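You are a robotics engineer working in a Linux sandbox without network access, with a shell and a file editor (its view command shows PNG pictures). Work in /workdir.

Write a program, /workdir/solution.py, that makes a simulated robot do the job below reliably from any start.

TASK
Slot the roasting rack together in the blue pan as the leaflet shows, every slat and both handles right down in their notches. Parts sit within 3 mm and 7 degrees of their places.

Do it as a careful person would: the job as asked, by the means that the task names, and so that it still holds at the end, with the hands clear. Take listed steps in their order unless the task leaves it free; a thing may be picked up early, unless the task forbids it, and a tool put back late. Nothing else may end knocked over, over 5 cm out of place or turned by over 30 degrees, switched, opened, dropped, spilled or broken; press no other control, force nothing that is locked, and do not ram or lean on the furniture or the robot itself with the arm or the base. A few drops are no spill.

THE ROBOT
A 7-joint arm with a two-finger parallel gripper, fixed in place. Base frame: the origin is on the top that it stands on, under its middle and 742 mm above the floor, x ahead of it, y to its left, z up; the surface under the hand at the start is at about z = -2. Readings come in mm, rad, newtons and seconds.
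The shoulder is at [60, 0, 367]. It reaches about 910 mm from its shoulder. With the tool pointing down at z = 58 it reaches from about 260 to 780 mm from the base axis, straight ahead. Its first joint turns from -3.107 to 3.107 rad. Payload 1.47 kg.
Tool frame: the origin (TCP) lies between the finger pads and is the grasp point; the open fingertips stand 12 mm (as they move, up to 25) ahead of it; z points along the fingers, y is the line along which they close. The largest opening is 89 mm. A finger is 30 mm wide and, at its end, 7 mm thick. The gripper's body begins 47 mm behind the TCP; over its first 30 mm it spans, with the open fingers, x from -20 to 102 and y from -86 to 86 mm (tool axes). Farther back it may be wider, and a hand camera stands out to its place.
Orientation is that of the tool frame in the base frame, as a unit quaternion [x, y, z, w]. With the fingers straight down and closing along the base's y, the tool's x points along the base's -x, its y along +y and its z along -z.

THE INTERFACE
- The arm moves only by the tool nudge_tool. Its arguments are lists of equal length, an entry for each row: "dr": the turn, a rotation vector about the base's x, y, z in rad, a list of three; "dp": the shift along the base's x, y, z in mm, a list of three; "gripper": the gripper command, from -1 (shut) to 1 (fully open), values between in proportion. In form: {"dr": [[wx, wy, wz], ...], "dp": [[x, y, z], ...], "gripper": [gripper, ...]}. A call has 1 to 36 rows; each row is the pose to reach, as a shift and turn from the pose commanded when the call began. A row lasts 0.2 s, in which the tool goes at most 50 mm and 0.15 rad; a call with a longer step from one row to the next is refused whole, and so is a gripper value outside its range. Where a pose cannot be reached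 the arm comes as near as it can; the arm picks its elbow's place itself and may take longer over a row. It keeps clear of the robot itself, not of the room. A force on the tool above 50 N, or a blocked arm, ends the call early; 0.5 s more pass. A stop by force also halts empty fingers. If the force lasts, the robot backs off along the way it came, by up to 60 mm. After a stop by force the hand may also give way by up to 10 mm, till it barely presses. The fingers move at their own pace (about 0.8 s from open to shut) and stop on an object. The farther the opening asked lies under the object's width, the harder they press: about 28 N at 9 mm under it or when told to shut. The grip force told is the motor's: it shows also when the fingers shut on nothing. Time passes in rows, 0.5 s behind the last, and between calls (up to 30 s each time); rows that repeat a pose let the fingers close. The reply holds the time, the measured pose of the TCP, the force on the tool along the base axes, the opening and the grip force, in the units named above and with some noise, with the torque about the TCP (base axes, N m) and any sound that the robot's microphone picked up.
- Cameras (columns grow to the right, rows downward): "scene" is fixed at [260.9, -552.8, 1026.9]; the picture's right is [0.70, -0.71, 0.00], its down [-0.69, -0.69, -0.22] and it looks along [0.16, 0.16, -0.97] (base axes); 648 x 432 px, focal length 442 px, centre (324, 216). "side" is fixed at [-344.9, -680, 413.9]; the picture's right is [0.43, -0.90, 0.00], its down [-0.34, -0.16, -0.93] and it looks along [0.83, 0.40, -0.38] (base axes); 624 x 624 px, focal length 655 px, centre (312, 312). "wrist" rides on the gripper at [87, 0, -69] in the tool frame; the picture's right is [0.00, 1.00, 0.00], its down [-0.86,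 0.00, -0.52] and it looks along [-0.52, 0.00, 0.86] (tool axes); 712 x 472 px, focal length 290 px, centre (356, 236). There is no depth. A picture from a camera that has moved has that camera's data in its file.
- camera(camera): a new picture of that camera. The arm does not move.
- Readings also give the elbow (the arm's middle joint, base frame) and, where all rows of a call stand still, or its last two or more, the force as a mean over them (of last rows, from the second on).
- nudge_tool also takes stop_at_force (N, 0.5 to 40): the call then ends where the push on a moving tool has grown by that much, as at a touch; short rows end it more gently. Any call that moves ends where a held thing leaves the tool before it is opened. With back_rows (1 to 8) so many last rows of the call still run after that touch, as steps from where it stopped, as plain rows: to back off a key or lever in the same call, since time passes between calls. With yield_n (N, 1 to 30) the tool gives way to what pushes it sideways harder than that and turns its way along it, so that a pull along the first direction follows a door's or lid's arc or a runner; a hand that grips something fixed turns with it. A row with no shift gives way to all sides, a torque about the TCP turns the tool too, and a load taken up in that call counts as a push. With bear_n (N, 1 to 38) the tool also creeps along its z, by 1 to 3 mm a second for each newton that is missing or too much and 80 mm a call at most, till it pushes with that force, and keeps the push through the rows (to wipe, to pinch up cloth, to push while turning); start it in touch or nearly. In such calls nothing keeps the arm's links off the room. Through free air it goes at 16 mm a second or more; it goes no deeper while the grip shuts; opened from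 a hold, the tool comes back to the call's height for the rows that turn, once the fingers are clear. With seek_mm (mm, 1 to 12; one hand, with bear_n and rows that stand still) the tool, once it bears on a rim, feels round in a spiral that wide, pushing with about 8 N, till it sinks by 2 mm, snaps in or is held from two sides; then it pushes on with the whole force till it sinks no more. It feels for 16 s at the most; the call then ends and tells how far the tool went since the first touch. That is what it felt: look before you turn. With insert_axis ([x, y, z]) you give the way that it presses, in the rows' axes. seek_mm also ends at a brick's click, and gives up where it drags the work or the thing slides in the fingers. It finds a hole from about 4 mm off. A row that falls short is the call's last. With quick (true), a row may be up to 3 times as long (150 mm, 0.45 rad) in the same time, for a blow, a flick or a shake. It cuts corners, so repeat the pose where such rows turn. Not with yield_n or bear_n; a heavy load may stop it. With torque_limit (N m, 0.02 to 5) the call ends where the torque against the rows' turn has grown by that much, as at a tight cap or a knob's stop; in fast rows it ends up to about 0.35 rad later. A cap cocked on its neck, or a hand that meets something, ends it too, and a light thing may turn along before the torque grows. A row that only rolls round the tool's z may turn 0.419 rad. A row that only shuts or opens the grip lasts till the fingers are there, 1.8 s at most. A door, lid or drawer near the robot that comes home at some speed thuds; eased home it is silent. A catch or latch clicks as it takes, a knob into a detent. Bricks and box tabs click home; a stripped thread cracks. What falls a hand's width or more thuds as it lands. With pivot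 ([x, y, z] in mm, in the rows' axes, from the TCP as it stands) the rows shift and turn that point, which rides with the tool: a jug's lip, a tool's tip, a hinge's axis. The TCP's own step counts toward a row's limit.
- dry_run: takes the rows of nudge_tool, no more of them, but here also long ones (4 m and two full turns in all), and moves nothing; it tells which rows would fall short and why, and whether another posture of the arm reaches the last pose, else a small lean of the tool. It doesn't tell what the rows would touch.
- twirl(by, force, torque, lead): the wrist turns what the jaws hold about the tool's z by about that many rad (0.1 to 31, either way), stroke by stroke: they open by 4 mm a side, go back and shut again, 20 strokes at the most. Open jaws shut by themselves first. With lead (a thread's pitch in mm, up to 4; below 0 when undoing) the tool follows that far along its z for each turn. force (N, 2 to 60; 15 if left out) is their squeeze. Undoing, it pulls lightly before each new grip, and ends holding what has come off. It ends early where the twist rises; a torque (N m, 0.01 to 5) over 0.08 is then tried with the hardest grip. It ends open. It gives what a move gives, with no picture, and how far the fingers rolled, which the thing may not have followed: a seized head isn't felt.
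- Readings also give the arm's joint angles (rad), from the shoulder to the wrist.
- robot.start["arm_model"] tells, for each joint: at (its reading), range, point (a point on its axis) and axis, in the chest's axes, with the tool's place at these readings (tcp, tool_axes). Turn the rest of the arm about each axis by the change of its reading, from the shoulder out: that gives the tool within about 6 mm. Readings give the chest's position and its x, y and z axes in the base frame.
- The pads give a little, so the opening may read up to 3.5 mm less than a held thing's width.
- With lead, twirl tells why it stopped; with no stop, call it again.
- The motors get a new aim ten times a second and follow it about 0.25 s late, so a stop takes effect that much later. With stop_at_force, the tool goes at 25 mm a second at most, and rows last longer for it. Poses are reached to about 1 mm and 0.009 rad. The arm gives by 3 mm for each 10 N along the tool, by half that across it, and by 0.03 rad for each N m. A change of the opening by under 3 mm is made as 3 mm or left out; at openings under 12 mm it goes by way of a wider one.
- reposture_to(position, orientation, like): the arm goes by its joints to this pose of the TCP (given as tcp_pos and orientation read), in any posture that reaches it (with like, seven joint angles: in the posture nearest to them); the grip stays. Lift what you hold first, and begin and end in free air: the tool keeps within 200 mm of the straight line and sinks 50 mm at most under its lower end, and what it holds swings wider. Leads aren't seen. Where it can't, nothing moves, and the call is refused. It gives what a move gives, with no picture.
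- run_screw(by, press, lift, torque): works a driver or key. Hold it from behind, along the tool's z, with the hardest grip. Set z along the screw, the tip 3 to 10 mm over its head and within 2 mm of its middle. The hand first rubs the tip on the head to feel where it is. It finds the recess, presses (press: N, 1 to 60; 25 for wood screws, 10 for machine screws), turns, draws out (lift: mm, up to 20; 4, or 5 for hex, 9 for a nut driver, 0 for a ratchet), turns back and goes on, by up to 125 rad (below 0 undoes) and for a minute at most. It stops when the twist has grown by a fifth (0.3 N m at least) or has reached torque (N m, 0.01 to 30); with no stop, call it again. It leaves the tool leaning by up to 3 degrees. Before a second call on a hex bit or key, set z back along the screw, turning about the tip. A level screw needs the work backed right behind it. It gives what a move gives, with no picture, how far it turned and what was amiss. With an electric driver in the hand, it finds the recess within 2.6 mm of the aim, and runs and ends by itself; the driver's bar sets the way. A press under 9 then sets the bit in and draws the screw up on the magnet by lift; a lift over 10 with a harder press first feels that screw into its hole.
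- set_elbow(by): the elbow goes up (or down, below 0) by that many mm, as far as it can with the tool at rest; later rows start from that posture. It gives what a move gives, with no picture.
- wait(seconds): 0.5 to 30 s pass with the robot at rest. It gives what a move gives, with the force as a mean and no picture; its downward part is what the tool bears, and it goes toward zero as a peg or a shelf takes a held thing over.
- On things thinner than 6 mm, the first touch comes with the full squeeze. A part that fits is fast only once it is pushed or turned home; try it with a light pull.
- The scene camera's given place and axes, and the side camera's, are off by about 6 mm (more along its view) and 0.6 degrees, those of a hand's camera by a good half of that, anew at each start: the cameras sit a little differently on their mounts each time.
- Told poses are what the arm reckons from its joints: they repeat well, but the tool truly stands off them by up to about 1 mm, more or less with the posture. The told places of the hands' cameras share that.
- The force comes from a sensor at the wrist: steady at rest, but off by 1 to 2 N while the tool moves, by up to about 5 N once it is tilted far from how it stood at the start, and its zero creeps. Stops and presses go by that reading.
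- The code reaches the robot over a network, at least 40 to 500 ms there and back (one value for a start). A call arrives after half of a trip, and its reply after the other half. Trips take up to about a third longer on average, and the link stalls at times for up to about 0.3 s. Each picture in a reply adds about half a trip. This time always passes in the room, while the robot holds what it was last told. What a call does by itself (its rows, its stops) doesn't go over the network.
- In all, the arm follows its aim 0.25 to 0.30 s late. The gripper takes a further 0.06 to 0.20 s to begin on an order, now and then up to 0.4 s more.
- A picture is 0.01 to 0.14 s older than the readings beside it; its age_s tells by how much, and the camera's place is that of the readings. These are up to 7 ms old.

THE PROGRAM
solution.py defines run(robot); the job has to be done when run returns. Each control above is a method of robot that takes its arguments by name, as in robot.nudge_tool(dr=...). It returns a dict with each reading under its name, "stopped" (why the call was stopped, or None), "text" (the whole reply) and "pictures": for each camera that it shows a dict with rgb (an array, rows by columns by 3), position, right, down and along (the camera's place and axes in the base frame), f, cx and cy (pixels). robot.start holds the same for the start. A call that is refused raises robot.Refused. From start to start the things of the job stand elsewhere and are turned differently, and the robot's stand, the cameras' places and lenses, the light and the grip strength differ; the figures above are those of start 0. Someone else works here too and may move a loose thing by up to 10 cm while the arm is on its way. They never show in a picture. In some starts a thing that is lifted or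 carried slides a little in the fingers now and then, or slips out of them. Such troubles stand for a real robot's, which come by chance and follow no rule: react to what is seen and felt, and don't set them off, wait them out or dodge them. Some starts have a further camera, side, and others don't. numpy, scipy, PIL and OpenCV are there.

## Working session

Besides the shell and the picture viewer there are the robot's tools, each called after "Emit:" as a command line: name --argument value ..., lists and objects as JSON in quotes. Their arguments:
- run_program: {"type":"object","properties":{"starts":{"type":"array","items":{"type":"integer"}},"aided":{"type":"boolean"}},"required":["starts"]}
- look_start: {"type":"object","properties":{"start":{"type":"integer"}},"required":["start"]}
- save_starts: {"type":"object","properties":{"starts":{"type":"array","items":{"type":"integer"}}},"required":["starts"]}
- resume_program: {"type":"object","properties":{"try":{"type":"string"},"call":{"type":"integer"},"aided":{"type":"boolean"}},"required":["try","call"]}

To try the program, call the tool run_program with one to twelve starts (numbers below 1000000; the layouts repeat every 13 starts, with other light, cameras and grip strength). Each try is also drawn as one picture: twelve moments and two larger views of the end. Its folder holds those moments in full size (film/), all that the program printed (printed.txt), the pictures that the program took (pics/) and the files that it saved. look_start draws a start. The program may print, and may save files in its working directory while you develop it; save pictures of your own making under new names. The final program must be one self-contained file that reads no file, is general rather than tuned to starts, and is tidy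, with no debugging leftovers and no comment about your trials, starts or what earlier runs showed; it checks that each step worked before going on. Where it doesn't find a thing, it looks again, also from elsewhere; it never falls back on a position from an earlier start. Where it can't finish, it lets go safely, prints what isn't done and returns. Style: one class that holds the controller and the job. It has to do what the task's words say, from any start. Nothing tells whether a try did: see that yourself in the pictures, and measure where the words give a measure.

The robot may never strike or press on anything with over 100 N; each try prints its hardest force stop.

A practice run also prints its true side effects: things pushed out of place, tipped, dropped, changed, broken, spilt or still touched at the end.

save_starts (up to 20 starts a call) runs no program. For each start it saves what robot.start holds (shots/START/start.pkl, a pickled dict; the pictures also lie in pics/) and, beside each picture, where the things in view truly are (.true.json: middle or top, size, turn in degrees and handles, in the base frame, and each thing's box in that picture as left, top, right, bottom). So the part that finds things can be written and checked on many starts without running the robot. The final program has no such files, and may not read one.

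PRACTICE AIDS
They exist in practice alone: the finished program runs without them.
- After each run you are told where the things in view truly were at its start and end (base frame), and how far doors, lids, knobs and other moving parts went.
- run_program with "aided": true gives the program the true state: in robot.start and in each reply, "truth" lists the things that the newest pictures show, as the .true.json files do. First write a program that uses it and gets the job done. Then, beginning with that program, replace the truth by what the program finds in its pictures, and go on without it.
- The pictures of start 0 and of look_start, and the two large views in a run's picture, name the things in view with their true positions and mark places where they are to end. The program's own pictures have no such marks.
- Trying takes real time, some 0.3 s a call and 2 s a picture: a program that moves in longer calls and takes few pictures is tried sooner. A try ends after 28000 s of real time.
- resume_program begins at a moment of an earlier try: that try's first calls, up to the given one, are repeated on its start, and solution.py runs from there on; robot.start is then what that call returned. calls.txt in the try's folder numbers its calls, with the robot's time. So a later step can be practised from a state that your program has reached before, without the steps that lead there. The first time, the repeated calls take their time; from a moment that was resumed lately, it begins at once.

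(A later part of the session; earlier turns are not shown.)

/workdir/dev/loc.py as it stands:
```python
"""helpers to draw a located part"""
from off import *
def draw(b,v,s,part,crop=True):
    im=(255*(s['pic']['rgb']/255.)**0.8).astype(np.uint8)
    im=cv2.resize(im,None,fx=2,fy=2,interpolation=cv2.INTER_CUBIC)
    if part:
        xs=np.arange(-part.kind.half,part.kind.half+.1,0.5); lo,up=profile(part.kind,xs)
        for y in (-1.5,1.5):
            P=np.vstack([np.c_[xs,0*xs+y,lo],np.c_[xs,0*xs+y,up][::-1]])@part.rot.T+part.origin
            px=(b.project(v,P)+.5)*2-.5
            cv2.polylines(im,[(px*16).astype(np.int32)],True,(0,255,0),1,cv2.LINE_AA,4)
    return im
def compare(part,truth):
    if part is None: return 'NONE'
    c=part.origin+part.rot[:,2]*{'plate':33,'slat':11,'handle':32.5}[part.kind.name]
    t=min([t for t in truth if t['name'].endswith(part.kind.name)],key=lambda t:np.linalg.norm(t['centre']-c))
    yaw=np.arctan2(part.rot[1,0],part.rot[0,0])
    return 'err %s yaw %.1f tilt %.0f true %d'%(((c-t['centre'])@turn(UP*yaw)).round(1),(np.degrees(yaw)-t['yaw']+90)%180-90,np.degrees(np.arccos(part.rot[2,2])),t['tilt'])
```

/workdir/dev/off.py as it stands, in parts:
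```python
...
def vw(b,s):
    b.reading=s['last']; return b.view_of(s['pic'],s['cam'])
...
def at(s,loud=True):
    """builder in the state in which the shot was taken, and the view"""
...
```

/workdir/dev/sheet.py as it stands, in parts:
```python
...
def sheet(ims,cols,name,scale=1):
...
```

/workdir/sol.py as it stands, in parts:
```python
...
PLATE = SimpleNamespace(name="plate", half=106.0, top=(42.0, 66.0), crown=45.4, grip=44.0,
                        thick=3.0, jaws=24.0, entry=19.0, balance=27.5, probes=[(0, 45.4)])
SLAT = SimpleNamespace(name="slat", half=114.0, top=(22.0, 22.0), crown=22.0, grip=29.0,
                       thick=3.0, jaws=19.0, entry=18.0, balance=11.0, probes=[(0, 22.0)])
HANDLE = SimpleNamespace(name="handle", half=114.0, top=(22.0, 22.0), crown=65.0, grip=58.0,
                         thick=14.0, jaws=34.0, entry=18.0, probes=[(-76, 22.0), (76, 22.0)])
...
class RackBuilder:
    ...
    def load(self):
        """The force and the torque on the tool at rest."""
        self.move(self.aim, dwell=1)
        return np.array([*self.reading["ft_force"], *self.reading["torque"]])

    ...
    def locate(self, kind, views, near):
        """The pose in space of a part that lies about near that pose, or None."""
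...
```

Emit:
run_program --starts '[0,1,2,3,4,5,6,7]' --aided true

```text
start 0: the program ran to its end; ended at 515 s after 228 calls; force stops 1, the hardest at 50 N; side effects: none; picture: runs/016_start0/film.png
truly, at the start (base frame, mm): blue roasting pan middle [456.0, -351.0, 16.0], turned -10.0 degrees; notched plate middle [771.0, -346.0, 43.0], turned 87.0 degrees; notched plate middle [821.0, -348.0, 43.0], turned 87.0 degrees; red lifting handle middle [672.0, -341.0, 43.0], turned 87.0 degrees; steel slat middle [43.0, -311.0, 21.0], turned 93.0 degrees; steel slat middle [74.0, -309.0, 21.0], turned 93.0 degrees; steel slat middle [105.0, -307.0, 21.0], turned 93.0 degrees; steel slat middle [136.0, -306.0, 21.0], turned 93.0 degrees; steel slat middle [167.0, -304.0, 21.0], turned 93.0 degrees; steel slat middle [198.0, -303.0, 21.0], turned 93.0 degrees; steel slat middle [229.0, -301.0, 21.0], turned 93.0 degrees; red lifting handle middle [722.0, -343.0, 43.0], turned 87.0 degrees; rack leaflet middle [490.0, -50.0, 131.0], turned -1.0 degrees
truly, at the end (base frame, mm): blue roasting pan middle [320.0, -376.0, 16.0], turned -9.0 degrees; notched plate middle [226.0, -361.0, 35.0], turned 81.0 degrees; notched plate middle [681.0, -307.0, 43.0], turned 88.0 degrees; red lifting handle middle [533.0, -296.0, 43.0], turned 88.0 degrees; steel slat middle [-130.0, -321.0, 21.0], turned 93.0 degrees; steel slat middle [-99.0, -319.0, 21.0], turned 93.0 degrees; steel slat middle [-68.0, -317.0, 21.0], turned 93.0 degrees; steel slat middle [-37.0, -316.0, 21.0], turned 93.0 degrees; steel slat middle [-6.0, -314.0, 21.0], turned 93.0 degrees; steel slat middle [25.0, -312.0, 21.0], turned 93.0 degrees; steel slat middle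 [55.0, -311.0, 21.0], turned 93.0 degrees; red lifting handle middle [583.0, -299.0, 43.0], turned 88.0 degrees; rack leaflet middle [424.0, 169.0, 131.0], turned 4.0 degrees; plate board middle [608.0, -299.0, 10.0], turned -2.0 degrees
A plate slipped out of the fingers.
~~~~~^^^^^^
  File "solution.py", line 1713, in fit_part
    return super().fit_part(seat)
           ~~~~~~~~~~~~~~~~^^^^^^
  File "solution.py", line 1097, in fit_part
    fetch(seat.kind)
    ~~~~~^^^^^^^^^^^
  File "solution.py", line 1572, in retrieve
    grasp = self.plan_grasp(part, obstacles)
  File "solution.py", line 1369, in plan_grasp
    room = clearance(goal, rot, jaws, obstacles) if depth >= least else 0
           ~~~~~~~~~^^^^^^^^^^^^^^^^^^^^^^^^^^^^
  File "solution.py", line 129, in clearance
    return np.minimum(fingers, body).min()
           ~~~~~~~~~~~~~~~~~~~~~~~~~~~~~^^
    return umr_minimum(a, axis, None, out, keepdims, initial, where)
ValueError: zero-size array to reduction operation minimum which has no identity

calls 228 clock 515.1 cpu 121 | !! DROP plate ; !! slipped plate [683.39 -304.75 181.72]; !! missed; !! missed; !! missed; !! missed; !! missed; !! missed; !! missed; !! missed

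start 1: the program ran to its end; ended at 799 s after 302 calls; force stops 1, the hardest at 50 N; side effects: supper napkin was pushed out of place; rack leaflet is still touched; picture: runs/016_start1/film.png
truly, at the start (base frame, mm): blue roasting pan middle [280.0, -357.0, 13.0], turned 95.0 degrees; notched plate middle [345.0, -6.0, 40.0], turned 171.0 degrees; notched plate middle [353.0, 44.0, 40.0], turned 171.0 degrees; red lifting handle middle [329.0, -104.0, 39.0], turned 171.0 degrees; steel slat middle [283.0, -745.0, 18.0], turned 178.0 degrees; steel slat middle [284.0, -714.0, 18.0], turned 178.0 degrees; steel slat middle [286.0, -683.0, 18.0], turned 178.0 degrees; steel slat middle [287.0, -652.0, 18.0], turned 178.0 degrees; steel slat middle [288.0, -621.0, 18.0], turned 178.0 degrees; steel slat middle [290.0, -590.0, 18.0], turned 178.0 degrees; steel slat middle [291.0, -559.0, 18.0], turned 178.0 degrees; red lifting handle middle [337.0, -55.0, 39.0], turned 171.0 degrees; rack leaflet middle [11.0, -369.0, 127.0], turned 86.0 degrees; slat board middle [287.0, -652.0, 5.0], turned 88.0 degrees
truly, at the end (base frame, mm): blue roasting pan middle [261.0, -276.0, 13.0], turned 95.0 degrees; notched plate middle [351.0, 40.0, 40.0], turned 171.0 degrees; notched plate middle [362.0, 91.0, 40.0], turned 171.0 degrees; red lifting handle middle [349.0, -61.0, 39.0], turned 171.0 degrees; steel slat middle [264.0, -666.0, 18.0], turned 177.0 degrees; steel slat middle [265.0, -635.0, 18.0], turned 177.0 degrees; steel slat middle [266.0, -604.0, 18.0], turned 177.0 degrees; steel slat middle [252.0, -572.0, 18.0], turned 178.0 degrees; steel slat middle [269.0, -542.0, 18.0], turned 177.0 degrees; steel slat middle [271.0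, -511.0, 18.0], turned 177.0 degrees; steel slat middle [272.0, -480.0, 18.0], turned 177.0 degrees; red lifting handle middle [345.0, -6.0, 39.0], turned 171.0 degrees; rack leaflet middle [-143.0, -402.0, 127.0], turned 106.0 degrees; blue napkin middle [276.0, -152.0, 23.0], its own corners [[307.0, -116.0, -5.0], [266.0, -100.0, 13.0], [211.0, -139.0, -1.0], [304.0, -212.0, -1.0]], 16% lying open
A plate slipped out of the fingers.
pped on its way: stopped in row 25: the force on the tool passed its limit at 50 N (the readings are from after the stop); the commanded pose is now the measured one

During handling of the above exception, another exception occurred:

Traceback (most recent call last):
  File "solution.py", line 1770, in run
    d.run()
    ~~~~~^^
  File "solution.py", line 1611, in run
    self.build()
    ~~~~~~~~~~^^
  File "solution.py", line 1601, in build
    self.fit_part(seat)
    ~~~~~~~~~~~~~^^^^^^
  File "solution.py", line 1715, in fit_part
    self.truly(seat)
    ~~~~~~~~~~^^^^^^
  File "solution.py", line 1692, in truly
    self.note('TRUE seat', (t['centre'] - want) @ turn(UP * (self.pan.pose[2] + seat.yaw)), t['tilt'], 'pan', pans[0]['centre'][:2] - self.pan.pose[:2])
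                                                                                            ~^^^^^^^^
KeyError: 'tilt'

calls 302 clock 798.9 cpu 202 | !! DROP plate ; !! slipped plate [352.21 47.22 181.86]; !! pressed -4.10; !! aside; !! pressed -4.40; !! missed; !! shove [75.48 -0.00 -23.31] 93.85; !! missed; !! room; !! missed; !! missed; !! missed; !! missed; !! missed; !! missed

start 2: the program ran to its end; ended at 456 s after 207 calls; force stops 0; side effects: supper napkin was pushed out of place; picture: runs/016_start2/film.png
truly, at the start (base frame, mm): blue roasting pan middle [325.0, -334.0, 18.0], turned 76.0 degrees; notched plate middle [336.0, -2.0, 45.0], turned 179.0 degrees; notched plate middle [337.0, 48.0, 45.0], turned 179.0 degrees; red lifting handle middle [334.0, -102.0, 44.0], turned 179.0 degrees; steel slat middle [267.0, -740.0, 23.0], turned 175.0 degrees; steel slat middle [269.0, -709.0, 23.0], turned 175.0 degrees; steel slat middle [272.0, -678.0, 23.0], turned 175.0 degrees; steel slat middle [275.0, -647.0, 23.0], turned 175.0 degrees; steel slat middle [278.0, -616.0, 23.0], turned 175.0 degrees; steel slat middle [281.0, -585.0, 23.0], turned 175.0 degrees; steel slat middle [283.0, -555.0, 23.0], turned 175.0 degrees; red lifting handle middle [335.0, -52.0, 44.0], turned 179.0 degrees; rack leaflet middle [-23.0, -361.0, 132.0], turned 93.0 degrees; slat board middle [275.0, -647.0, 10.0], turned 85.0 degrees
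truly, at the end (base frame, mm): blue roasting pan middle [402.0, -278.0, 18.0], turned 75.0 degrees; notched plate middle [342.0, 48.0, 45.0], turned 180.0 degrees; notched plate middle [338.0, 100.0, 45.0], turned 180.0 degrees; red lifting handle middle [337.0, -50.0, 44.0], turned 180.0 degrees; steel slat middle [285.0, -658.0, 23.0], turned 175.0 degrees; steel slat middle [288.0, -627.0, 23.0], turned 175.0 degrees; steel slat middle [291.0, -597.0, 23.0], turned 175.0 degrees; steel slat middle [295.0, -566.0, 23.0], turned 175.0 degrees; steel slat middle [296.0, -535.0, 23.0], turned 175.0 degrees; steel slat middle [299.0, -504.0, 23.0], turned 175.0 degrees; steel slat middle [302.0, -473.0, 23.0], turned 175.0 degrees; red lifting handle middle [338.0, -2.0, 44.0], turned 180.0 degrees; blue napkin middle [363.0, -56.0, 49.0], its own corners [[337.0, -183.0, 28.0], [470.0, -12.0, 12.0], [340.0, 103.0, 47.0], [293.0, 16.0, 32.0]], 37% lying open; plate board middle [338.0, 25.0, 12.0], turned 90.0 degrees
A plate slipped out of the fingers.
Not done: the plate board is not to be found. Still to go in: plate, plate, slat, slat, slat, slat, slat, slat, slat, handle, handle.
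calls 207 clock 455.7 cpu 85 | !! DROP plate ; !! slipped plate [341.74 58.87 183.79]; !! aside; !! room; !! room; !! shove [79.00 -0.00 0.00] 96.43; !! shove [-78.99 -0.19 0.92] 96.87; !! aside

start 3: the program ran to its end; ended at 1238 s after 569 calls; force stops 0; side effects: none; picture: runs/016_start3/film.png
truly, at the start (base frame, mm): blue roasting pan middle [461.0, -315.0, 12.0], turned -2.0 degrees; notched plate middle [792.0, -327.0, 39.0], turned 84.0 degrees; notched plate middle [842.0, -332.0, 39.0], turned 84.0 degrees; red lifting handle middle [692.0, -316.0, 38.0], turned 84.0 degrees; steel slat middle [63.0, -336.0, 17.0], turned 96.0 degrees; steel slat middle [94.0, -333.0, 17.0], turned 96.0 degrees; steel slat middle [125.0, -330.0, 17.0], turned 96.0 degrees; steel slat middle [155.0, -326.0, 17.0], turned 96.0 degrees; steel slat middle [186.0, -323.0, 17.0], turned 96.0 degrees; steel slat middle [217.0, -319.0, 17.0], turned 96.0 degrees; steel slat middle [248.0, -316.0, 17.0], turned 96.0 degrees; red lifting handle middle [742.0, -321.0, 38.0], turned 84.0 degrees; slat board middle [155.0, -326.0, 4.0], turned 6.0 degrees
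truly, at the end (base frame, mm): blue roasting pan middle [458.0, -311.0, 12.0], turned -4.0 degrees; notched plate middle [363.0, -305.0, 31.0], turned 86.0 degrees; notched plate middle [553.0, -318.0, 31.0], turned 86.0 degrees; red lifting handle middle [452.0, -407.0, 76.0], turned 176.0 degrees; steel slat middle [463.0, -240.0, 49.0], turned 176.0 degrees; steel slat middle [453.0, -383.0, 49.0], turned 176.0 degrees; steel slat middle [462.0, -263.0, 44.0], turned 176.0 degrees; steel slat middle [455.0, -359.0, 44.0], turned 176.0 degrees; steel slat middle [460.0, -287.0, 38.0], turned 176.0 degrees; steel slat middle [457.0, -336.0, 38.0], turned 176.0 degrees; steel slat middle [458.0, -311.0, 33.0], turned 176.0 degrees; red lifting handle middle [465.0, -215.0, 76.0], turned 176.0 degrees; rack leaflet middle [454.0, -11.0, 126.0], turned 0.0 degrees; plate board middle [769.0, -325.0, 6.0], turned -6.0 degrees; slat board middle [158.0, -327.0, 4.0], turned 5.0 degrees
A slat slipped out of the fingers.
A slat slipped out of the fingers.
A slat slipped out of the fingers.
The rack is slotted together.
calls 569 clock 1237.5 cpu 73 | !! pressed -2.03; !! DROP slat ; !! slipped slat [52.40 -336.45 170.16]; !! wiggle 3.00 2.34 2.04; !! pressed 6.84; !! aside; !! DROP slat ; !! slipped slat [14.18 -344.95 158.41]; !! DROP slat ; !! slipped slat [-19.96 -351.63 143.89]; !! aside; !! shove [44.00 0.00 0.06] 93.37; !! aside

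start 4: the program ran to its end; ended at 771 s after 346 calls; force stops 0; side effects: none; picture: runs/016_start4/film.png
truly, at the start (base frame, mm): blue roasting pan middle [431.0, -364.0, 13.0], turned 168.0 degrees; notched plate middle [760.0, -383.0, 40.0], turned 92.0 degrees; notched plate middle [810.0, -382.0, 40.0], turned 92.0 degrees; red lifting handle middle [660.0, -386.0, 40.0], turned 92.0 degrees; steel slat middle [20.0, -368.0, 18.0], turned 90.0 degrees; steel slat middle [51.0, -368.0, 18.0], turned 90.0 degrees; steel slat middle [82.0, -368.0, 18.0], turned 90.0 degrees; steel slat middle [113.0, -368.0, 18.0], turned 90.0 degrees; steel slat middle [144.0, -368.0, 18.0], turned 90.0 degrees; steel slat middle [175.0, -367.0, 18.0], turned 90.0 degrees; steel slat middle [206.0, -367.0, 18.0], turned 90.0 degrees; red lifting handle middle [710.0, -384.0, 40.0], turned 92.0 degrees; slat board middle [113.0, -368.0, 5.0], turned 0.0 degrees; rack leaflet middle [466.0, -95.0, 128.0], turned 0.0 degrees
truly, at the end (base frame, mm): blue roasting pan middle [292.0, -351.0, 13.0], turned 168.0 degrees; notched plate middle [199.0, -331.0, 32.0], turned 78.0 degrees; notched plate middle [385.0, -370.0, 32.0], turned 78.0 degrees; red lifting handle middle [515.0, -345.0, 40.0], turned 90.0 degrees; steel slat middle [-101.0, -409.0, 18.0], turned 92.0 degrees; steel slat middle [-70.0, -408.0, 18.0], turned 92.0 degrees; steel slat middle [-39.0, -407.0, 18.0], turned 92.0 degrees; steel slat middle [-8.0, -412.0, 18.0], turned 91.0 degrees; steel slat middle [23.0, -405.0, 18.0], turned 92.0 degrees; steel slat middle [54.0, -405.0, 18.0], turned 92.0 degrees; steel slat middle [80.0, -404.0, 17.0], turned 92.0 degrees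; red lifting handle middle [565.0, -345.0, 40.0], turned 90.0 degrees; slat board middle [-9.0, -406.0, 5.0], turned 2.0 degrees
A plate slipped out of the fingers.
A plate slipped out of the fingers.
A slat slipped out of the fingers.
Not done: a fallen slat could not be picked up. Still to go in: slat, slat, slat, slat, slat, slat, slat, handle, handle.
calls 346 clock 770.8 cpu 114 | !! DROP plate ; !! slipped plate [625.52 -338.11 182.32]; !! slipped plate [589.10 -344.90 140.20]; !! DROP slat ; !! slipped slat [85.15 -408.59 152.69]; !! aside; !! shove [44.00 0.00 0.04] 106.76; !! aside; !! aside; !! aside; !! aside; !! aside; !! missed; !! missed; !! missed; !! missed; !! missed

start 5: the program ran to its end; ended at 806 s after 426 calls; force stops 0; side effects: none; picture: runs/016_start5/film.png
truly, at the start (base frame, mm): blue roasting pan middle [486.0, -314.0, 17.0], turned -75.0 degrees; notched plate middle [794.0, -286.0, 44.0], turned 93.0 degrees; notched plate middle [843.0, -283.0, 44.0], turned 93.0 degrees; red lifting handle middle [694.0, -290.0, 43.0], turned 93.0 degrees; steel slat middle [66.0, -286.0, 22.0], turned 92.0 degrees; steel slat middle [97.0, -285.0, 22.0], turned 92.0 degrees; steel slat middle [128.0, -284.0, 22.0], turned 92.0 degrees; steel slat middle [159.0, -282.0, 22.0], turned 92.0 degrees; steel slat middle [190.0, -281.0, 22.0], turned 92.0 degrees; steel slat middle [221.0, -280.0, 22.0], turned 92.0 degrees; steel slat middle [252.0, -278.0, 22.0], turned 92.0 degrees; red lifting handle middle [744.0, -288.0, 43.0], turned 93.0 degrees; rack leaflet middle [510.0, -12.0, 131.0], turned 4.0 degrees
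truly, at the end (base frame, mm): blue roasting pan middle [483.0, -314.0, 17.0], turned -75.0 degrees; notched plate middle [459.0, -222.0, 36.0], turned -165.0 degrees; notched plate middle [509.0, -405.0, 36.0], turned -165.0 degrees; red lifting handle middle [391.0, -339.0, 81.0], turned 105.0 degrees; steel slat middle [553.0, -295.0, 54.0], turned 105.0 degrees; steel slat middle [414.0, -333.0, 54.0], turned 105.0 degrees; steel slat middle [530.0, -301.0, 49.0], turned 105.0 degrees; steel slat middle [437.0, -326.0, 49.0], turned 105.0 degrees; steel slat middle [507.0, -307.0, 43.0], turned 105.0 degrees; steel slat middle [460.0, -320.0, 43.0], turned 105.0 degrees; steel slat middle [484.0, -314.0, 38.0], turned 105.0 degrees; red lifting handle middle [577.0, -288.0, 81.0], turned 105.0 degrees; plate board middle [765.0, -283.0, 11.0], turned 3.0 degrees; rack leaflet middle [510.0, -12.0, 131.0], turned 4.0 degrees
A slat slipped out of the fingers.
A slat slipped out of the fingers.
A slat slipped out of the fingers.
The rack is slotted together.
calls 426 clock 806.3 cpu 32 | !! DROP slat ; !! slipped slat [174.17 -280.32 160.31]; !! slipped slat [55.30 -288.70 128.30]; !! slipped slat [33.50 -289.50 128.20]; !! pinch 6.88; !! pinch 6.76; !! pinch -4.75; !! pinch -4.75

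start 6: the program ran to its end; ended at 827 s after 396 calls; force stops 1, the hardest at 50 N; side effects: none; picture: runs/016_start6/film.png
truly, at the start (base frame, mm): blue roasting pan middle [439.0, 320.0, 10.0], turned 91.0 degrees; notched plate middle [504.0, 675.0, 37.0], turned 173.0 degrees; notched plate middle [510.0, 725.0, 37.0], turned 173.0 degrees; red lifting handle middle [491.0, 576.0, 36.0], turned 173.0 degrees; steel slat middle [424.0, -64.0, 15.0], turned 176.0 degrees; steel slat middle [426.0, -33.0, 15.0], turned 176.0 degrees; steel slat middle [428.0, -2.0, 15.0], turned 176.0 degrees; steel slat middle [430.0, 29.0, 15.0], turned 176.0 degrees; steel slat middle [433.0, 60.0, 15.0], turned 176.0 degrees; steel slat middle [435.0, 91.0, 15.0], turned 176.0 degrees; steel slat middle [437.0, 122.0, 15.0], turned 176.0 degrees; red lifting handle middle [497.0, 626.0, 36.0], turned 173.0 degrees; rack leaflet middle [137.0, 403.0, 124.0], turned 94.0 degrees; slat board middle [430.0, 29.0, 2.0], turned 86.0 degrees
truly, at the end (base frame, mm): blue roasting pan middle [489.0, 210.0, 10.0], turned 92.0 degrees; notched plate middle [486.0, 305.0, 29.0], turned -178.0 degrees; notched plate middle [492.0, 115.0, 29.0], turned -178.0 degrees; red lifting handle middle [384.0, 206.0, 51.0], turned -88.0 degrees; steel slat middle [560.0, 212.0, 47.0], turned -88.0 degrees; steel slat middle [417.0, 207.0, 47.0], turned -88.0 degrees; steel slat middle [536.0, 211.0, 42.0], turned -88.0 degrees; steel slat middle [441.0, 208.0, 42.0], turned -88.0 degrees; steel slat middle [513.0, 210.0, 36.0], turned -88.0 degrees; steel slat middle [464.0, 209.0, 36.0], turned -88.0 degrees; steel slat middle [489.0, 210.0, 31.0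], turned -88.0 degrees; red lifting handle middle [401.0, 479.0, 36.0], turned 173.0 degrees; rack leaflet middle [137.0, 403.0, 124.0], turned 94.0 degrees; slat board middle [425.0, -77.0, 2.0], turned 86.0 degrees; plate board middle [403.0, 504.0, 4.0], turned 83.0 degrees
A plate slipped out of the fingers.
A slat slipped out of the fingers.
A handle slipped out of the fingers.
Not done: the fingers cannot get at a fallen handle. Still to go in: handle, handle.
calls 396 clock 826.9 cpu 62 | !! DROP plate far; !! slipped plate [439.06 459.73 195.60]; !! aside; !! DROP slat ; !! slipped slat [430.99 -20.06 156.70]; !! DROP handle ; !! slipped handle [392.23 425.98 198.12]; !! wiggle 3.00 9.68 5.28; !! wiggle 3.00 5.28 4.48; !! pressed -2.72; !! pressed -3.02

start 7: the program ran to its end; ended at 1093 s after 495 calls; force stops 1, the hardest at 50 N; side effects: none; picture: runs/016_start7/film.png
truly, at the start (base frame, mm): blue roasting pan middle [488.0, -10.0, 16.0], turned 140.0 degrees; notched plate middle [267.0, 271.0, 43.0], turned -113.0 degrees; notched plate middle [221.0, 290.0, 43.0], turned -113.0 degrees; red lifting handle middle [359.0, 231.0, 42.0], turned -113.0 degrees; steel slat middle [797.0, -228.0, 21.0], turned -132.0 degrees; steel slat middle [774.0, -207.0, 21.0], turned -132.0 degrees; steel slat middle [751.0, -187.0, 21.0], turned -132.0 degrees; steel slat middle [728.0, -166.0, 21.0], turned -132.0 degrees; steel slat middle [705.0, -145.0, 21.0], turned -132.0 degrees; steel slat middle [682.0, -125.0, 21.0], turned -132.0 degrees; steel slat middle [659.0, -104.0, 21.0], turned -132.0 degrees; red lifting handle middle [313.0, 251.0, 42.0], turned -113.0 degrees; rack leaflet middle [328.0, -236.0, 130.0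], turned 139.0 degrees; slat board middle [728.0, -166.0, 8.0], turned 138.0 degrees
truly, at the end (base frame, mm): blue roasting pan middle [378.0, 42.0, 16.0], turned 140.0 degrees; notched plate middle [306.0, 104.0, 35.0], turned -130.0 degrees; notched plate middle [450.0, -19.0, 35.0], turned -130.0 degrees; red lifting handle middle [297.0, 292.0, 42.0], turned -114.0 degrees; steel slat middle [780.0, -171.0, 21.0], turned -137.0 degrees; steel slat middle [759.0, -148.0, 21.0], turned -137.0 degrees; steel slat middle [747.0, -133.0, 17.0], turned -137.0 degrees; steel slat middle [347.0, 6.0, 48.0], turned 140.0 degrees; steel slat middle [394.0, 61.0, 42.0], turned 140.0 degrees; steel slat middle [363.0, 24.0, 42.0], turned 139.0 degrees; steel slat middle [378.0, 43.0, 37.0], turned 140.0 degrees; red lifting handle middle [251.0, 313.0, 42.0], turned -114.0 degrees; slat board middle [718.0, -102.0, 8.0], turned 133.0 degrees; rack leaflet middle [328.0, -236.0, 130.0], turned 139.0 degrees
A plate slipped out of the fingers.
A slat slipped out of the fingers.
A slat slipped out of the fingers.
Not done: a fallen slat could not be picked up. Still to go in: slat, slat, slat, handle, handle.
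calls 495 clock 1092.7 cpu 106 | !! DROP plate ; !! slipped plate [216.12 332.68 201.60]; !! DROP slat ; !! slipped slat [640.09 -44.13 164.07]; !! DROP slat ; !! slipped slat [693.08 -78.92 159.32]; !! aside; !! aside; !! aside; !! aside; !! aside; !! aside; !! aside; !! aside; !! aside; !! aside; !! aside; !! aside
```

```bash
cd /workdir; for s in 0 1 2 3 4 5 6 7; do echo "== $s"; dev/lg 016_start$s | grep -E "TRUE part|SEARCH|located" | awk '/SEARCH/{c=$1;k=$4} /located/{l=$3" "$4} /TRUE/{ $1="";$2="";$3="";$4=""; print c,k,l,$0}' | sed -E 's/([0-9]\.[0-9])[0-9]/\1/g; s/ +/ /g' | head -9; done
```

```text
== 0
121 plate [3223 1083] [92.8 -188.1 -20] yaw -86.3 tilt 59.3 4 z 23.8
133 plate [5102 587] [152.9 -225.6 -40.5] yaw -85.2 tilt 94.9 4 z 3.3
145 plate [5246 640] [92.1 -270.1 -34.7] yaw -83.5 tilt 83.6 4 z 9.1
157 plate [6276 2358] [47.2 -309.9 -16.9] yaw -79.1 tilt 48.2 4 z 26.9
169 plate [5972 727] [11.6 -355 -35.6] yaw -74.7 tilt 86.1 4 z 8.2
181 plate [6380 967] [-25.5 -396.5 -38.3] yaw -69.6 tilt 90.2 4 z 5.5
193 plate [4874 389] [61.2 -416.7 -37.4] yaw -68.4 tilt 87 4 z 6.4
206 plate [5643 909] [66.3 -428.9 -39.7] yaw -75.4 tilt 92.1 4 z 4.1
219 plate [4922 591] [147.3 -431.3 -33.4] yaw -83.3 tilt 78.8 4 z 10.4
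== 1
69 plate [2195 465] [-17.5 138.6 -40.8] yaw 24 tilt 83.5 0 z 3.7
96 plate [5129 3944] [-17.8 -146.2 -7.5] yaw 8.4 tilt 129.5 4 z 37
118 plate [4032 3809] [107.6 94.6 -24.9] yaw -80.6 tilt 95.9 4 z 19.7
145 plate [2337 669] [9.6 -139.3 13.6] yaw -2.8 tilt 63.1 4 z 58.2
159 plate [1843 470] [29.2 -140.7 -27.5] yaw -13.5 tilt 57 4 z 17
172 plate [1255 289] [-151.2 -97.1 14.7] yaw 31.5 tilt 79.3 4 z 59.3
186 plate [1979 1241] [-11.5 -141.6 5.2] yaw 12.3 tilt 82 4 z 49.8
207 plate [1297 -162] [-180.7 -93.6 11.8] yaw 35.9 tilt 107.1 4 z 56.4
221 plate [2346 1692] [-291.6 273.7 -6.5] yaw -77.1 tilt 149.4 4 z 38
== 2
69 plate [2896 1299] [83 98.9 -25.4] yaw 38.4 tilt 125.4 0 z 19.5
91 plate [8765 6363] [10.8 46.1 -30.3] yaw -9.9 tilt 111.7 0 z 14.6
122 plate [9112 8073] [10 31.7 -43.4] yaw -14.7 tilt 91.3 0 z 1.5
143 plate [9216 7474] [4 36.8 -43.6] yaw -19.1 tilt 92.3 0 z 1.3
156 plate [9166 7100] [7.3 37.7 -40.8] yaw -19.3 tilt 95 0 z 4.2
169 plate [8603 7091] [-3.7 3.5 -35.4] yaw -50.4 tilt 105.2 0 z 9.5
== 3
166 slat [3289 3222] [1.1 0.9 -0.3] yaw 0.0 tilt 0.3 0 z 43
205 slat [5095 4669] [-0.2 2.4 -1.5] yaw 0.5 tilt 118.4 122 z 16.9
252 slat [3333 3272] [1.4 1.6 -1.1] yaw -0.0 tilt 179.3 180 z 56.2
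273 slat [6220 5736] [-0.1 1.6 -0.4] yaw 0.2 tilt 118.2 118 z 16.9
325 slat [3340 3247] [-0.1 1.3 -1.0] yaw 0.1 tilt 3.1 3 z 26.3
363 slat [7210 6758] [0.3 1.2 -0.2] yaw 0.2 tilt 117.4 117 z 21.2
384 slat [6152 6117] [1.0 1.2 -1.4] yaw -0.3 tilt 61 58 z 16.9
397 slat [6219 6150] [0.4 0.2 0.8] yaw -0.4 tilt 119.9 58 z 19.2
418 slat [3138 3048] [0.8 -0.1 0.6] yaw -0.0 tilt 1.6 0 z 23
== 4
69 plate [14277 8302] [0.7 -0.5 0.8] yaw -0.2 tilt 80 80 z 29.1
84 plate [8331 3202] [-0.5 0.0 1.4] yaw 0.5 tilt 43 44 z 37.7
150 slat [6374 5784] [0.2 -0.5 0.5] yaw 0.3 tilt 119.4 122 z 19.8
170 slat [6040 5986] [-0.3 -0.6 0.4] yaw 0.3 tilt 119.4 58 z 19.7
183 slat [5885 5809] [0.0 -0.9 0.3] yaw 0.3 tilt 120.3 58 z 19.6
203 slat [6350 5763] [-0.1 0.0 0.6] yaw -0.1 tilt 119.3 122 z 19.9
223 slat [6044 5973] [-0.1 -0.0 0.4] yaw -0.0 tilt 119.6 58 z 19.7
243 slat [6289 5696] [0.1 0.0 0.9] yaw -0.1 tilt 119.8 122 z 20.2
263 slat [5977 5928] [-0.4 0.0 0.6] yaw -0.0 tilt 119.2 58 z 19.9
== 5
112 slat [3642 3542] [-0.0 0.3 -0.8] yaw 0.4 tilt 0.4 0 z 21.7
214 slat [4010 3929] [0.4 -0.4 -0.8] yaw 0.4 tilt 0.1 0 z 21.7
251 slat [3860 3761] [0.6 0.1 -0.6] yaw 0.5 tilt 0.2 0 z 21.9
== 6
102 plate [5545 2403] [0.4 -1.0 0.9] yaw -0.4 tilt 22.2 22 z 44.3
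124 plate [9249 3148] [0.2 -1.7 0.1] yaw -0.0 tilt 76.3 77 z 33.5
198 slat [3902 3831] [0.1 -0.6 0.1] yaw 0.3 tilt 0.6 0 z 23.5
346 handle [4092 2062] [0.5 -1.2 0.2] yaw 0.1 tilt 3.2 3 z 44.6
387 handle [5992 2748] [-0.2 0.1 -0.4] yaw 0.0 tilt 129.8 129 z 58.9
== 7
69 plate [15094 7973] [0.5 -0.2 -0.1] yaw -0.2 tilt 89.6 90 z 25
193 slat [3010 2961] [-0.6 0.2 0.9] yaw -0.7 tilt 0.7 0 z 32.1
254 slat [5113 4711] [-0.1 0.5 -0.1] yaw -0.8 tilt 123.6 122 z 19
274 slat [5292 4900] [0.2 -0.3 -0.0] yaw -0.0 tilt 122.3 122 z 19.1
294 slat [5323 4914] [0.2 -0.4 -0.0] yaw -0.4 tilt 122.1 122 z 19.1
314 slat [5376 4965] [-0.1 -0.0 -0.3] yaw -0.8 tilt 122.3 122 z 18.8
334 slat [5355 4945] [0.4 0.0 -0.2] yaw -0.4 tilt 122.3 122 z 18.9
354 slat [5359 4951] [-0.0 0.2 -0.2] yaw 0.0 tilt 121.6 122 z 18.9
374 slat [5407 5003] [0.0 0.0 -0.1] yaw -0.3 tilt 121.6 122 z 19
```

```bash
cd /workdir && for s in 3 4 5 6 7; do echo "== $s"; dev/lg 016_start$s | grep -E "TRUE part|seize|shut|down|flipped|regrip" | tr -d '[]' | awk '/TRUE/{t=$11" "$12} /seize/{printf "\n%s tilt %s lean %.0f jaws %s along %s roll %s spare %s |",$1,t,sqrt($6*$6+$7*$7),$9,$10,$11,$12} /down/{printf " dz %s",$5} /shut/{printf " shut %s",$3} /regrip/{printf " regrip %s %s",$3,$4} /flipped/{printf " flipped %s",$3}' | head -14; echo; done; dev/lg 016_start6 340 400 | cut -c1-120; grep -h STOP runs/016_start7/log.txt | cut -c1-150
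```

```text
== 3

176 tilt 0.37 0 lean 0 jaws 12.5 along 0 roll 0.36 spare 6.50 | dz 0.17 shut 2.70
213 tilt 118.4 122 lean 5 jaws 28.3 along 0 roll 113.8 spare 0.36 | dz 1.15 shut 20.1 regrip -0.92 3.10 flipped 2.70
260 tilt 179.3 180 lean 0 jaws 12.5 along 0 roll -179.3 spare 6.50 | dz 0.21 shut 2.70
281 tilt 118.2 118 lean 14 jaws 29.4 along 0 roll 103.9 spare 7 | dz -0.01 shut 22.1 regrip -1.05 22.1 flipped 2.70
333 tilt 3.13 3 lean 3 jaws 12.5 along 0 roll -0.95 spare 6.50 | dz 0.10 shut 2.70
371 tilt 117.4 117 lean 2 jaws 27.8 along -25 roll -117.4 spare 3 | dz 0 shut 2.70
405 tilt 119.9 58 lean 14 jaws 29.3 along 100 roll -105.5 spare 0.85 | dz 0.58 shut 2.70
426 tilt 1.69 0 lean 0 jaws 12.5 along 0 roll -1.62 spare 6.50 | dz -0.44 shut 2.70
== 4

77 tilt 80 80 lean 5 jaws 53.2 along 0 roll -84.6 spare 3 | dz 0.05 shut 45.2
92 tilt 43 44 lean 14 jaws 41.7 along 0 roll -57.3 spare 1.21 | dz 0.47 shut 3.20
158 tilt 119.4 122 lean 26 jaws 16.8 along 0 roll -145.2 spare 0.01 | dz 0.85 shut 2.80
191 tilt 120.3 58 lean 14 jaws 29.2 along 100 roll -105.9 spare 0.92 | dz 0.60 shut 2.80
211 tilt 119.3 122 lean 26 jaws 16.8 along 0 roll -145.1 spare 0.21 | dz 0.78 shut 2.80
231 tilt 119.6 58 lean 26 jaws 16.7 along -100 roll -145.3 spare 0.02 | dz 0.77 shut 2.80
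251 tilt 119.8 122 lean 26 jaws 16.7 along 0 roll -145.6 spare 0.53 | dz 1.05 shut 2.80
271 tilt 119.2 58 lean 26 jaws 16.9 along 0 roll -145 spare 0.14 | dz 0.69 shut 2.80
291 tilt 90.7 90 lean 0 jaws 30 along 0 roll -90.7 spare 7 | dz -8.50
303 tilt 88.3 90 lean 0 jaws 29.9 along 0 roll -88.3 spare 7 | dz -9.09
315 tilt 87.9 90 lean 0 jaws 29.9 along 0 roll -87.9 spare 7 | dz -9.05
327 tilt 87.5 90 lean 0 jaws 29.9 along 0 roll -87.5 spare 7 | dz -8.58
339 tilt 88.5 90 lean 0 jaws 29.9 along 0 roll -88.5 spare 7 | dz -8.37 shut 0
== 5

120 tilt 0.43 0 lean 0 jaws 12.5 along 0 roll -0.39 spare 6.50 | dz -0.13 shut 2.80
222 tilt 0.11 0 lean 0 jaws 12.5 along 0 roll -0.10 spare 6.50 | dz 0.11 shut 2.80
259 tilt 0.25 0 lean 0 jaws 12.5 along 0 roll -0.25 spare 6.50 | dz -0.12 shut 2.80
== 6

112 tilt 22.2 22 lean 1 jaws 30.9 along 46 roll 22.2 spare 14.9 | dz -0.28 shut 2.70
132 tilt 76.3 77 lean 26 jaws 52.4 along 0 roll -102 spare 3 | dz -0.08 shut 44.9 regrip 0.11 44.9 flipped 2.70
208 tilt 0.64 0 lean 0 jaws 12.5 along 0 roll -0.64 spare 6.50 | dz -0.06 shut 2.70
354 tilt 3.24 3 lean 0 jaws 22 along 0 roll -3.24 spare 20 | dz 0.32 shut 13.6
== 7

77 tilt 89.6 90 lean 5 jaws 50.7 along 0 roll 85 spare 3 | dz -0.30 shut 45.3 regrip 0.17 44.7 flipped 3.30
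201 tilt 0.72 0 lean 0 jaws 12.5 along 0 roll -0.64 spare 6.50 | dz -0.11 shut 2.70
262 tilt 123.6 122 lean 14 jaws 26.4 along 0 roll 109.3 spare 0.29 | dz 0.22 shut 2.70
282 tilt 122.3 122 lean 14 jaws 26.5 along 0 roll 107.9 spare 0.56 | dz 0.02 shut 2.70
302 tilt 122.1 122 lean 14 jaws 26.5 along 0 roll 107.8 spare 0.56 | dz 0.04 shut 2.70
322 tilt 122.3 122 lean 14 jaws 26.5 along 0 roll 108 spare 0.21 | dz -0.02 shut 2.70
342 tilt 122.3 122 lean 14 jaws 26.5 along 0 roll 108 spare 0.40 | dz 0.04 shut 2.70
362 tilt 121.6 122 lean 14 jaws 26.6 along 0 roll 107.3 spare 0.43 | dz 0.03 shut 2.70
382 tilt 121.6 122 lean 14 jaws 26.6 along 0 roll 107.2 spare 0.58 | dz 0.38 shut 2.70
402 tilt 121.5 122 lean 14 jaws 26.6 along 0 roll 107.2 spare 0.56 | dz 0.35 shut 3.30
422 tilt 121.7 122 lean 14 jaws 26.6 along 0 roll 107.4 spare 0.61 | dz 0.65 shut 2.70
442 tilt 121.6 122 lean 14 jaws 26.6 along 0 roll 107.3 spare 0.47 | dz 0.31 shut 2.70
462 tilt 121.5 122 lean 14 jaws 26.6 along 0 roll 107.2 spare 0.54 | dz 0.71 shut 2.70

341 grip 13.6 [0 -0.20 0] [-0.40 -0.42 0.40]
344 TRUE SHIFT [-1.25 -1.03 25.8 5] 13.6
344 !! DROP handle 
345 TRUE SHIFT [11.6 4.15 102.3 3] 41.7
346 !! slipped handle [392.2 425.9 198.1]
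346 --- SEARCH handle
354 located [4091 4086 4058 2063 2061 2060] [3 3 2 177 177 177]
354 located [4092 2062] [3 177]
354 TRUE part err [0.54 -1.25 0.20] yaw 0.10 tilt 3.24 3 z 44.6
354 seize [404.2 424.2 62.3] [0.01 0.06 0] 22 0 -3.24 20 2.58
357 down [0.33 -0.28 0.32] [0.40 0.30 0]
358 shut 13.6 [0.20 0.40 -0.10]
367 first gap 9.68
368 TRUE SHIFT [0.75 7.30 25.9 17] 13.6
369 TRUE SHIFT [0.47 8.76 25.3 20] 13.6
371 !! wiggle 3 9.68 5.28
372 TRUE SHIFT [0.55 10.1 24.7 23] 13.6
373 !! wiggle 3 5.28 4.48
383 !! pressed -2.72
386 !! pressed -3.02
387 --- SEARCH handle
395 located [5992 5992 5978 2762 2757 2749] [130 130 130 49 49 50]
395 located [5992 2748] [130 50]
395 TRUE part err [-0.29 0.13 -0.44] yaw 0.09 tilt 129.8 129 z 58.9
395 TRUE seat [0.34 8.95 -22.8] 129 pan [0.10 0.85]
 466 1019.2 STOP stopped in row 2: the force on the tool passed its limit at 50 N (the readings are from after the stop); the c
```

```bash
cd /workdir && cat > dev/data.py <<'E'
"""all recorded search tours"""
from loc import *
import os
KINDS={k.name:k for k in (PLATE,SLAT,HANDLE)}
def tours(run):
    S=load(run); S=[s for s in S if s['tag']=='search']
    for i in range(0,len(S)-3,4):
        yield S[i:i+4]
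def prepare(T,loud=False):
    b,_=at(T[-1],loud); V=[vw(b,s) for s in T]
    kind=[s for s in b.seats if not s.done][0].kind
    b.room=lambda p: np.full(p.shape[:-1], 50.0)
    return b,V,kind
def tour(run,call): return [T for T in tours(run) if T[0]['call']>call][0]
def strange_im(v): return cv2.resize(np.dstack([v.strange*120+128,v.strange*120+128,np.clip(np.linalg.norm(v.edges,axis=2)*150,0,255)]).astype(np.uint8),None,fx=2,fy=2)
if __name__=='__main__':
    ims=[]
    for run,call in zip(sys.argv[1::2],sys.argv[2::2]):
        T=tour(run,int(call)); b,V,k=prepare(T,True)
        part=b.locate(k,V,b.last_seen); print(compare(part,T[-1]['truth']))
        ims+=[draw(b,v,s,part)[:760,200:1200] for v,s in zip(V,T)]+[strange_im(v)[:760,200:1200] for v in V]
    sheet(ims,4,'v/a.png',0.42)
E
rm -f v/*; python3 dev/data.py 016_start0 121 016_start4 283
```

```text
    located [3227. 3221. 3212. 2804. 2790. 2542.] [ 52.  59.  61. 120. 123. 105.]
    located [3227.  971.] [ 52. 127.]
err [  97.1 -183.9  -17.2] yaw -87.7 tilt 52 true 4
    located [7954. 7952. 7952. 7613. 7612. 7611.] [91. 91. 91. 89. 89. 89.]
    located [7954. 7611.] [91. 89.]
err [-0.1 -0.5  2.5] yaw -0.0 tilt 91 true 90
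```

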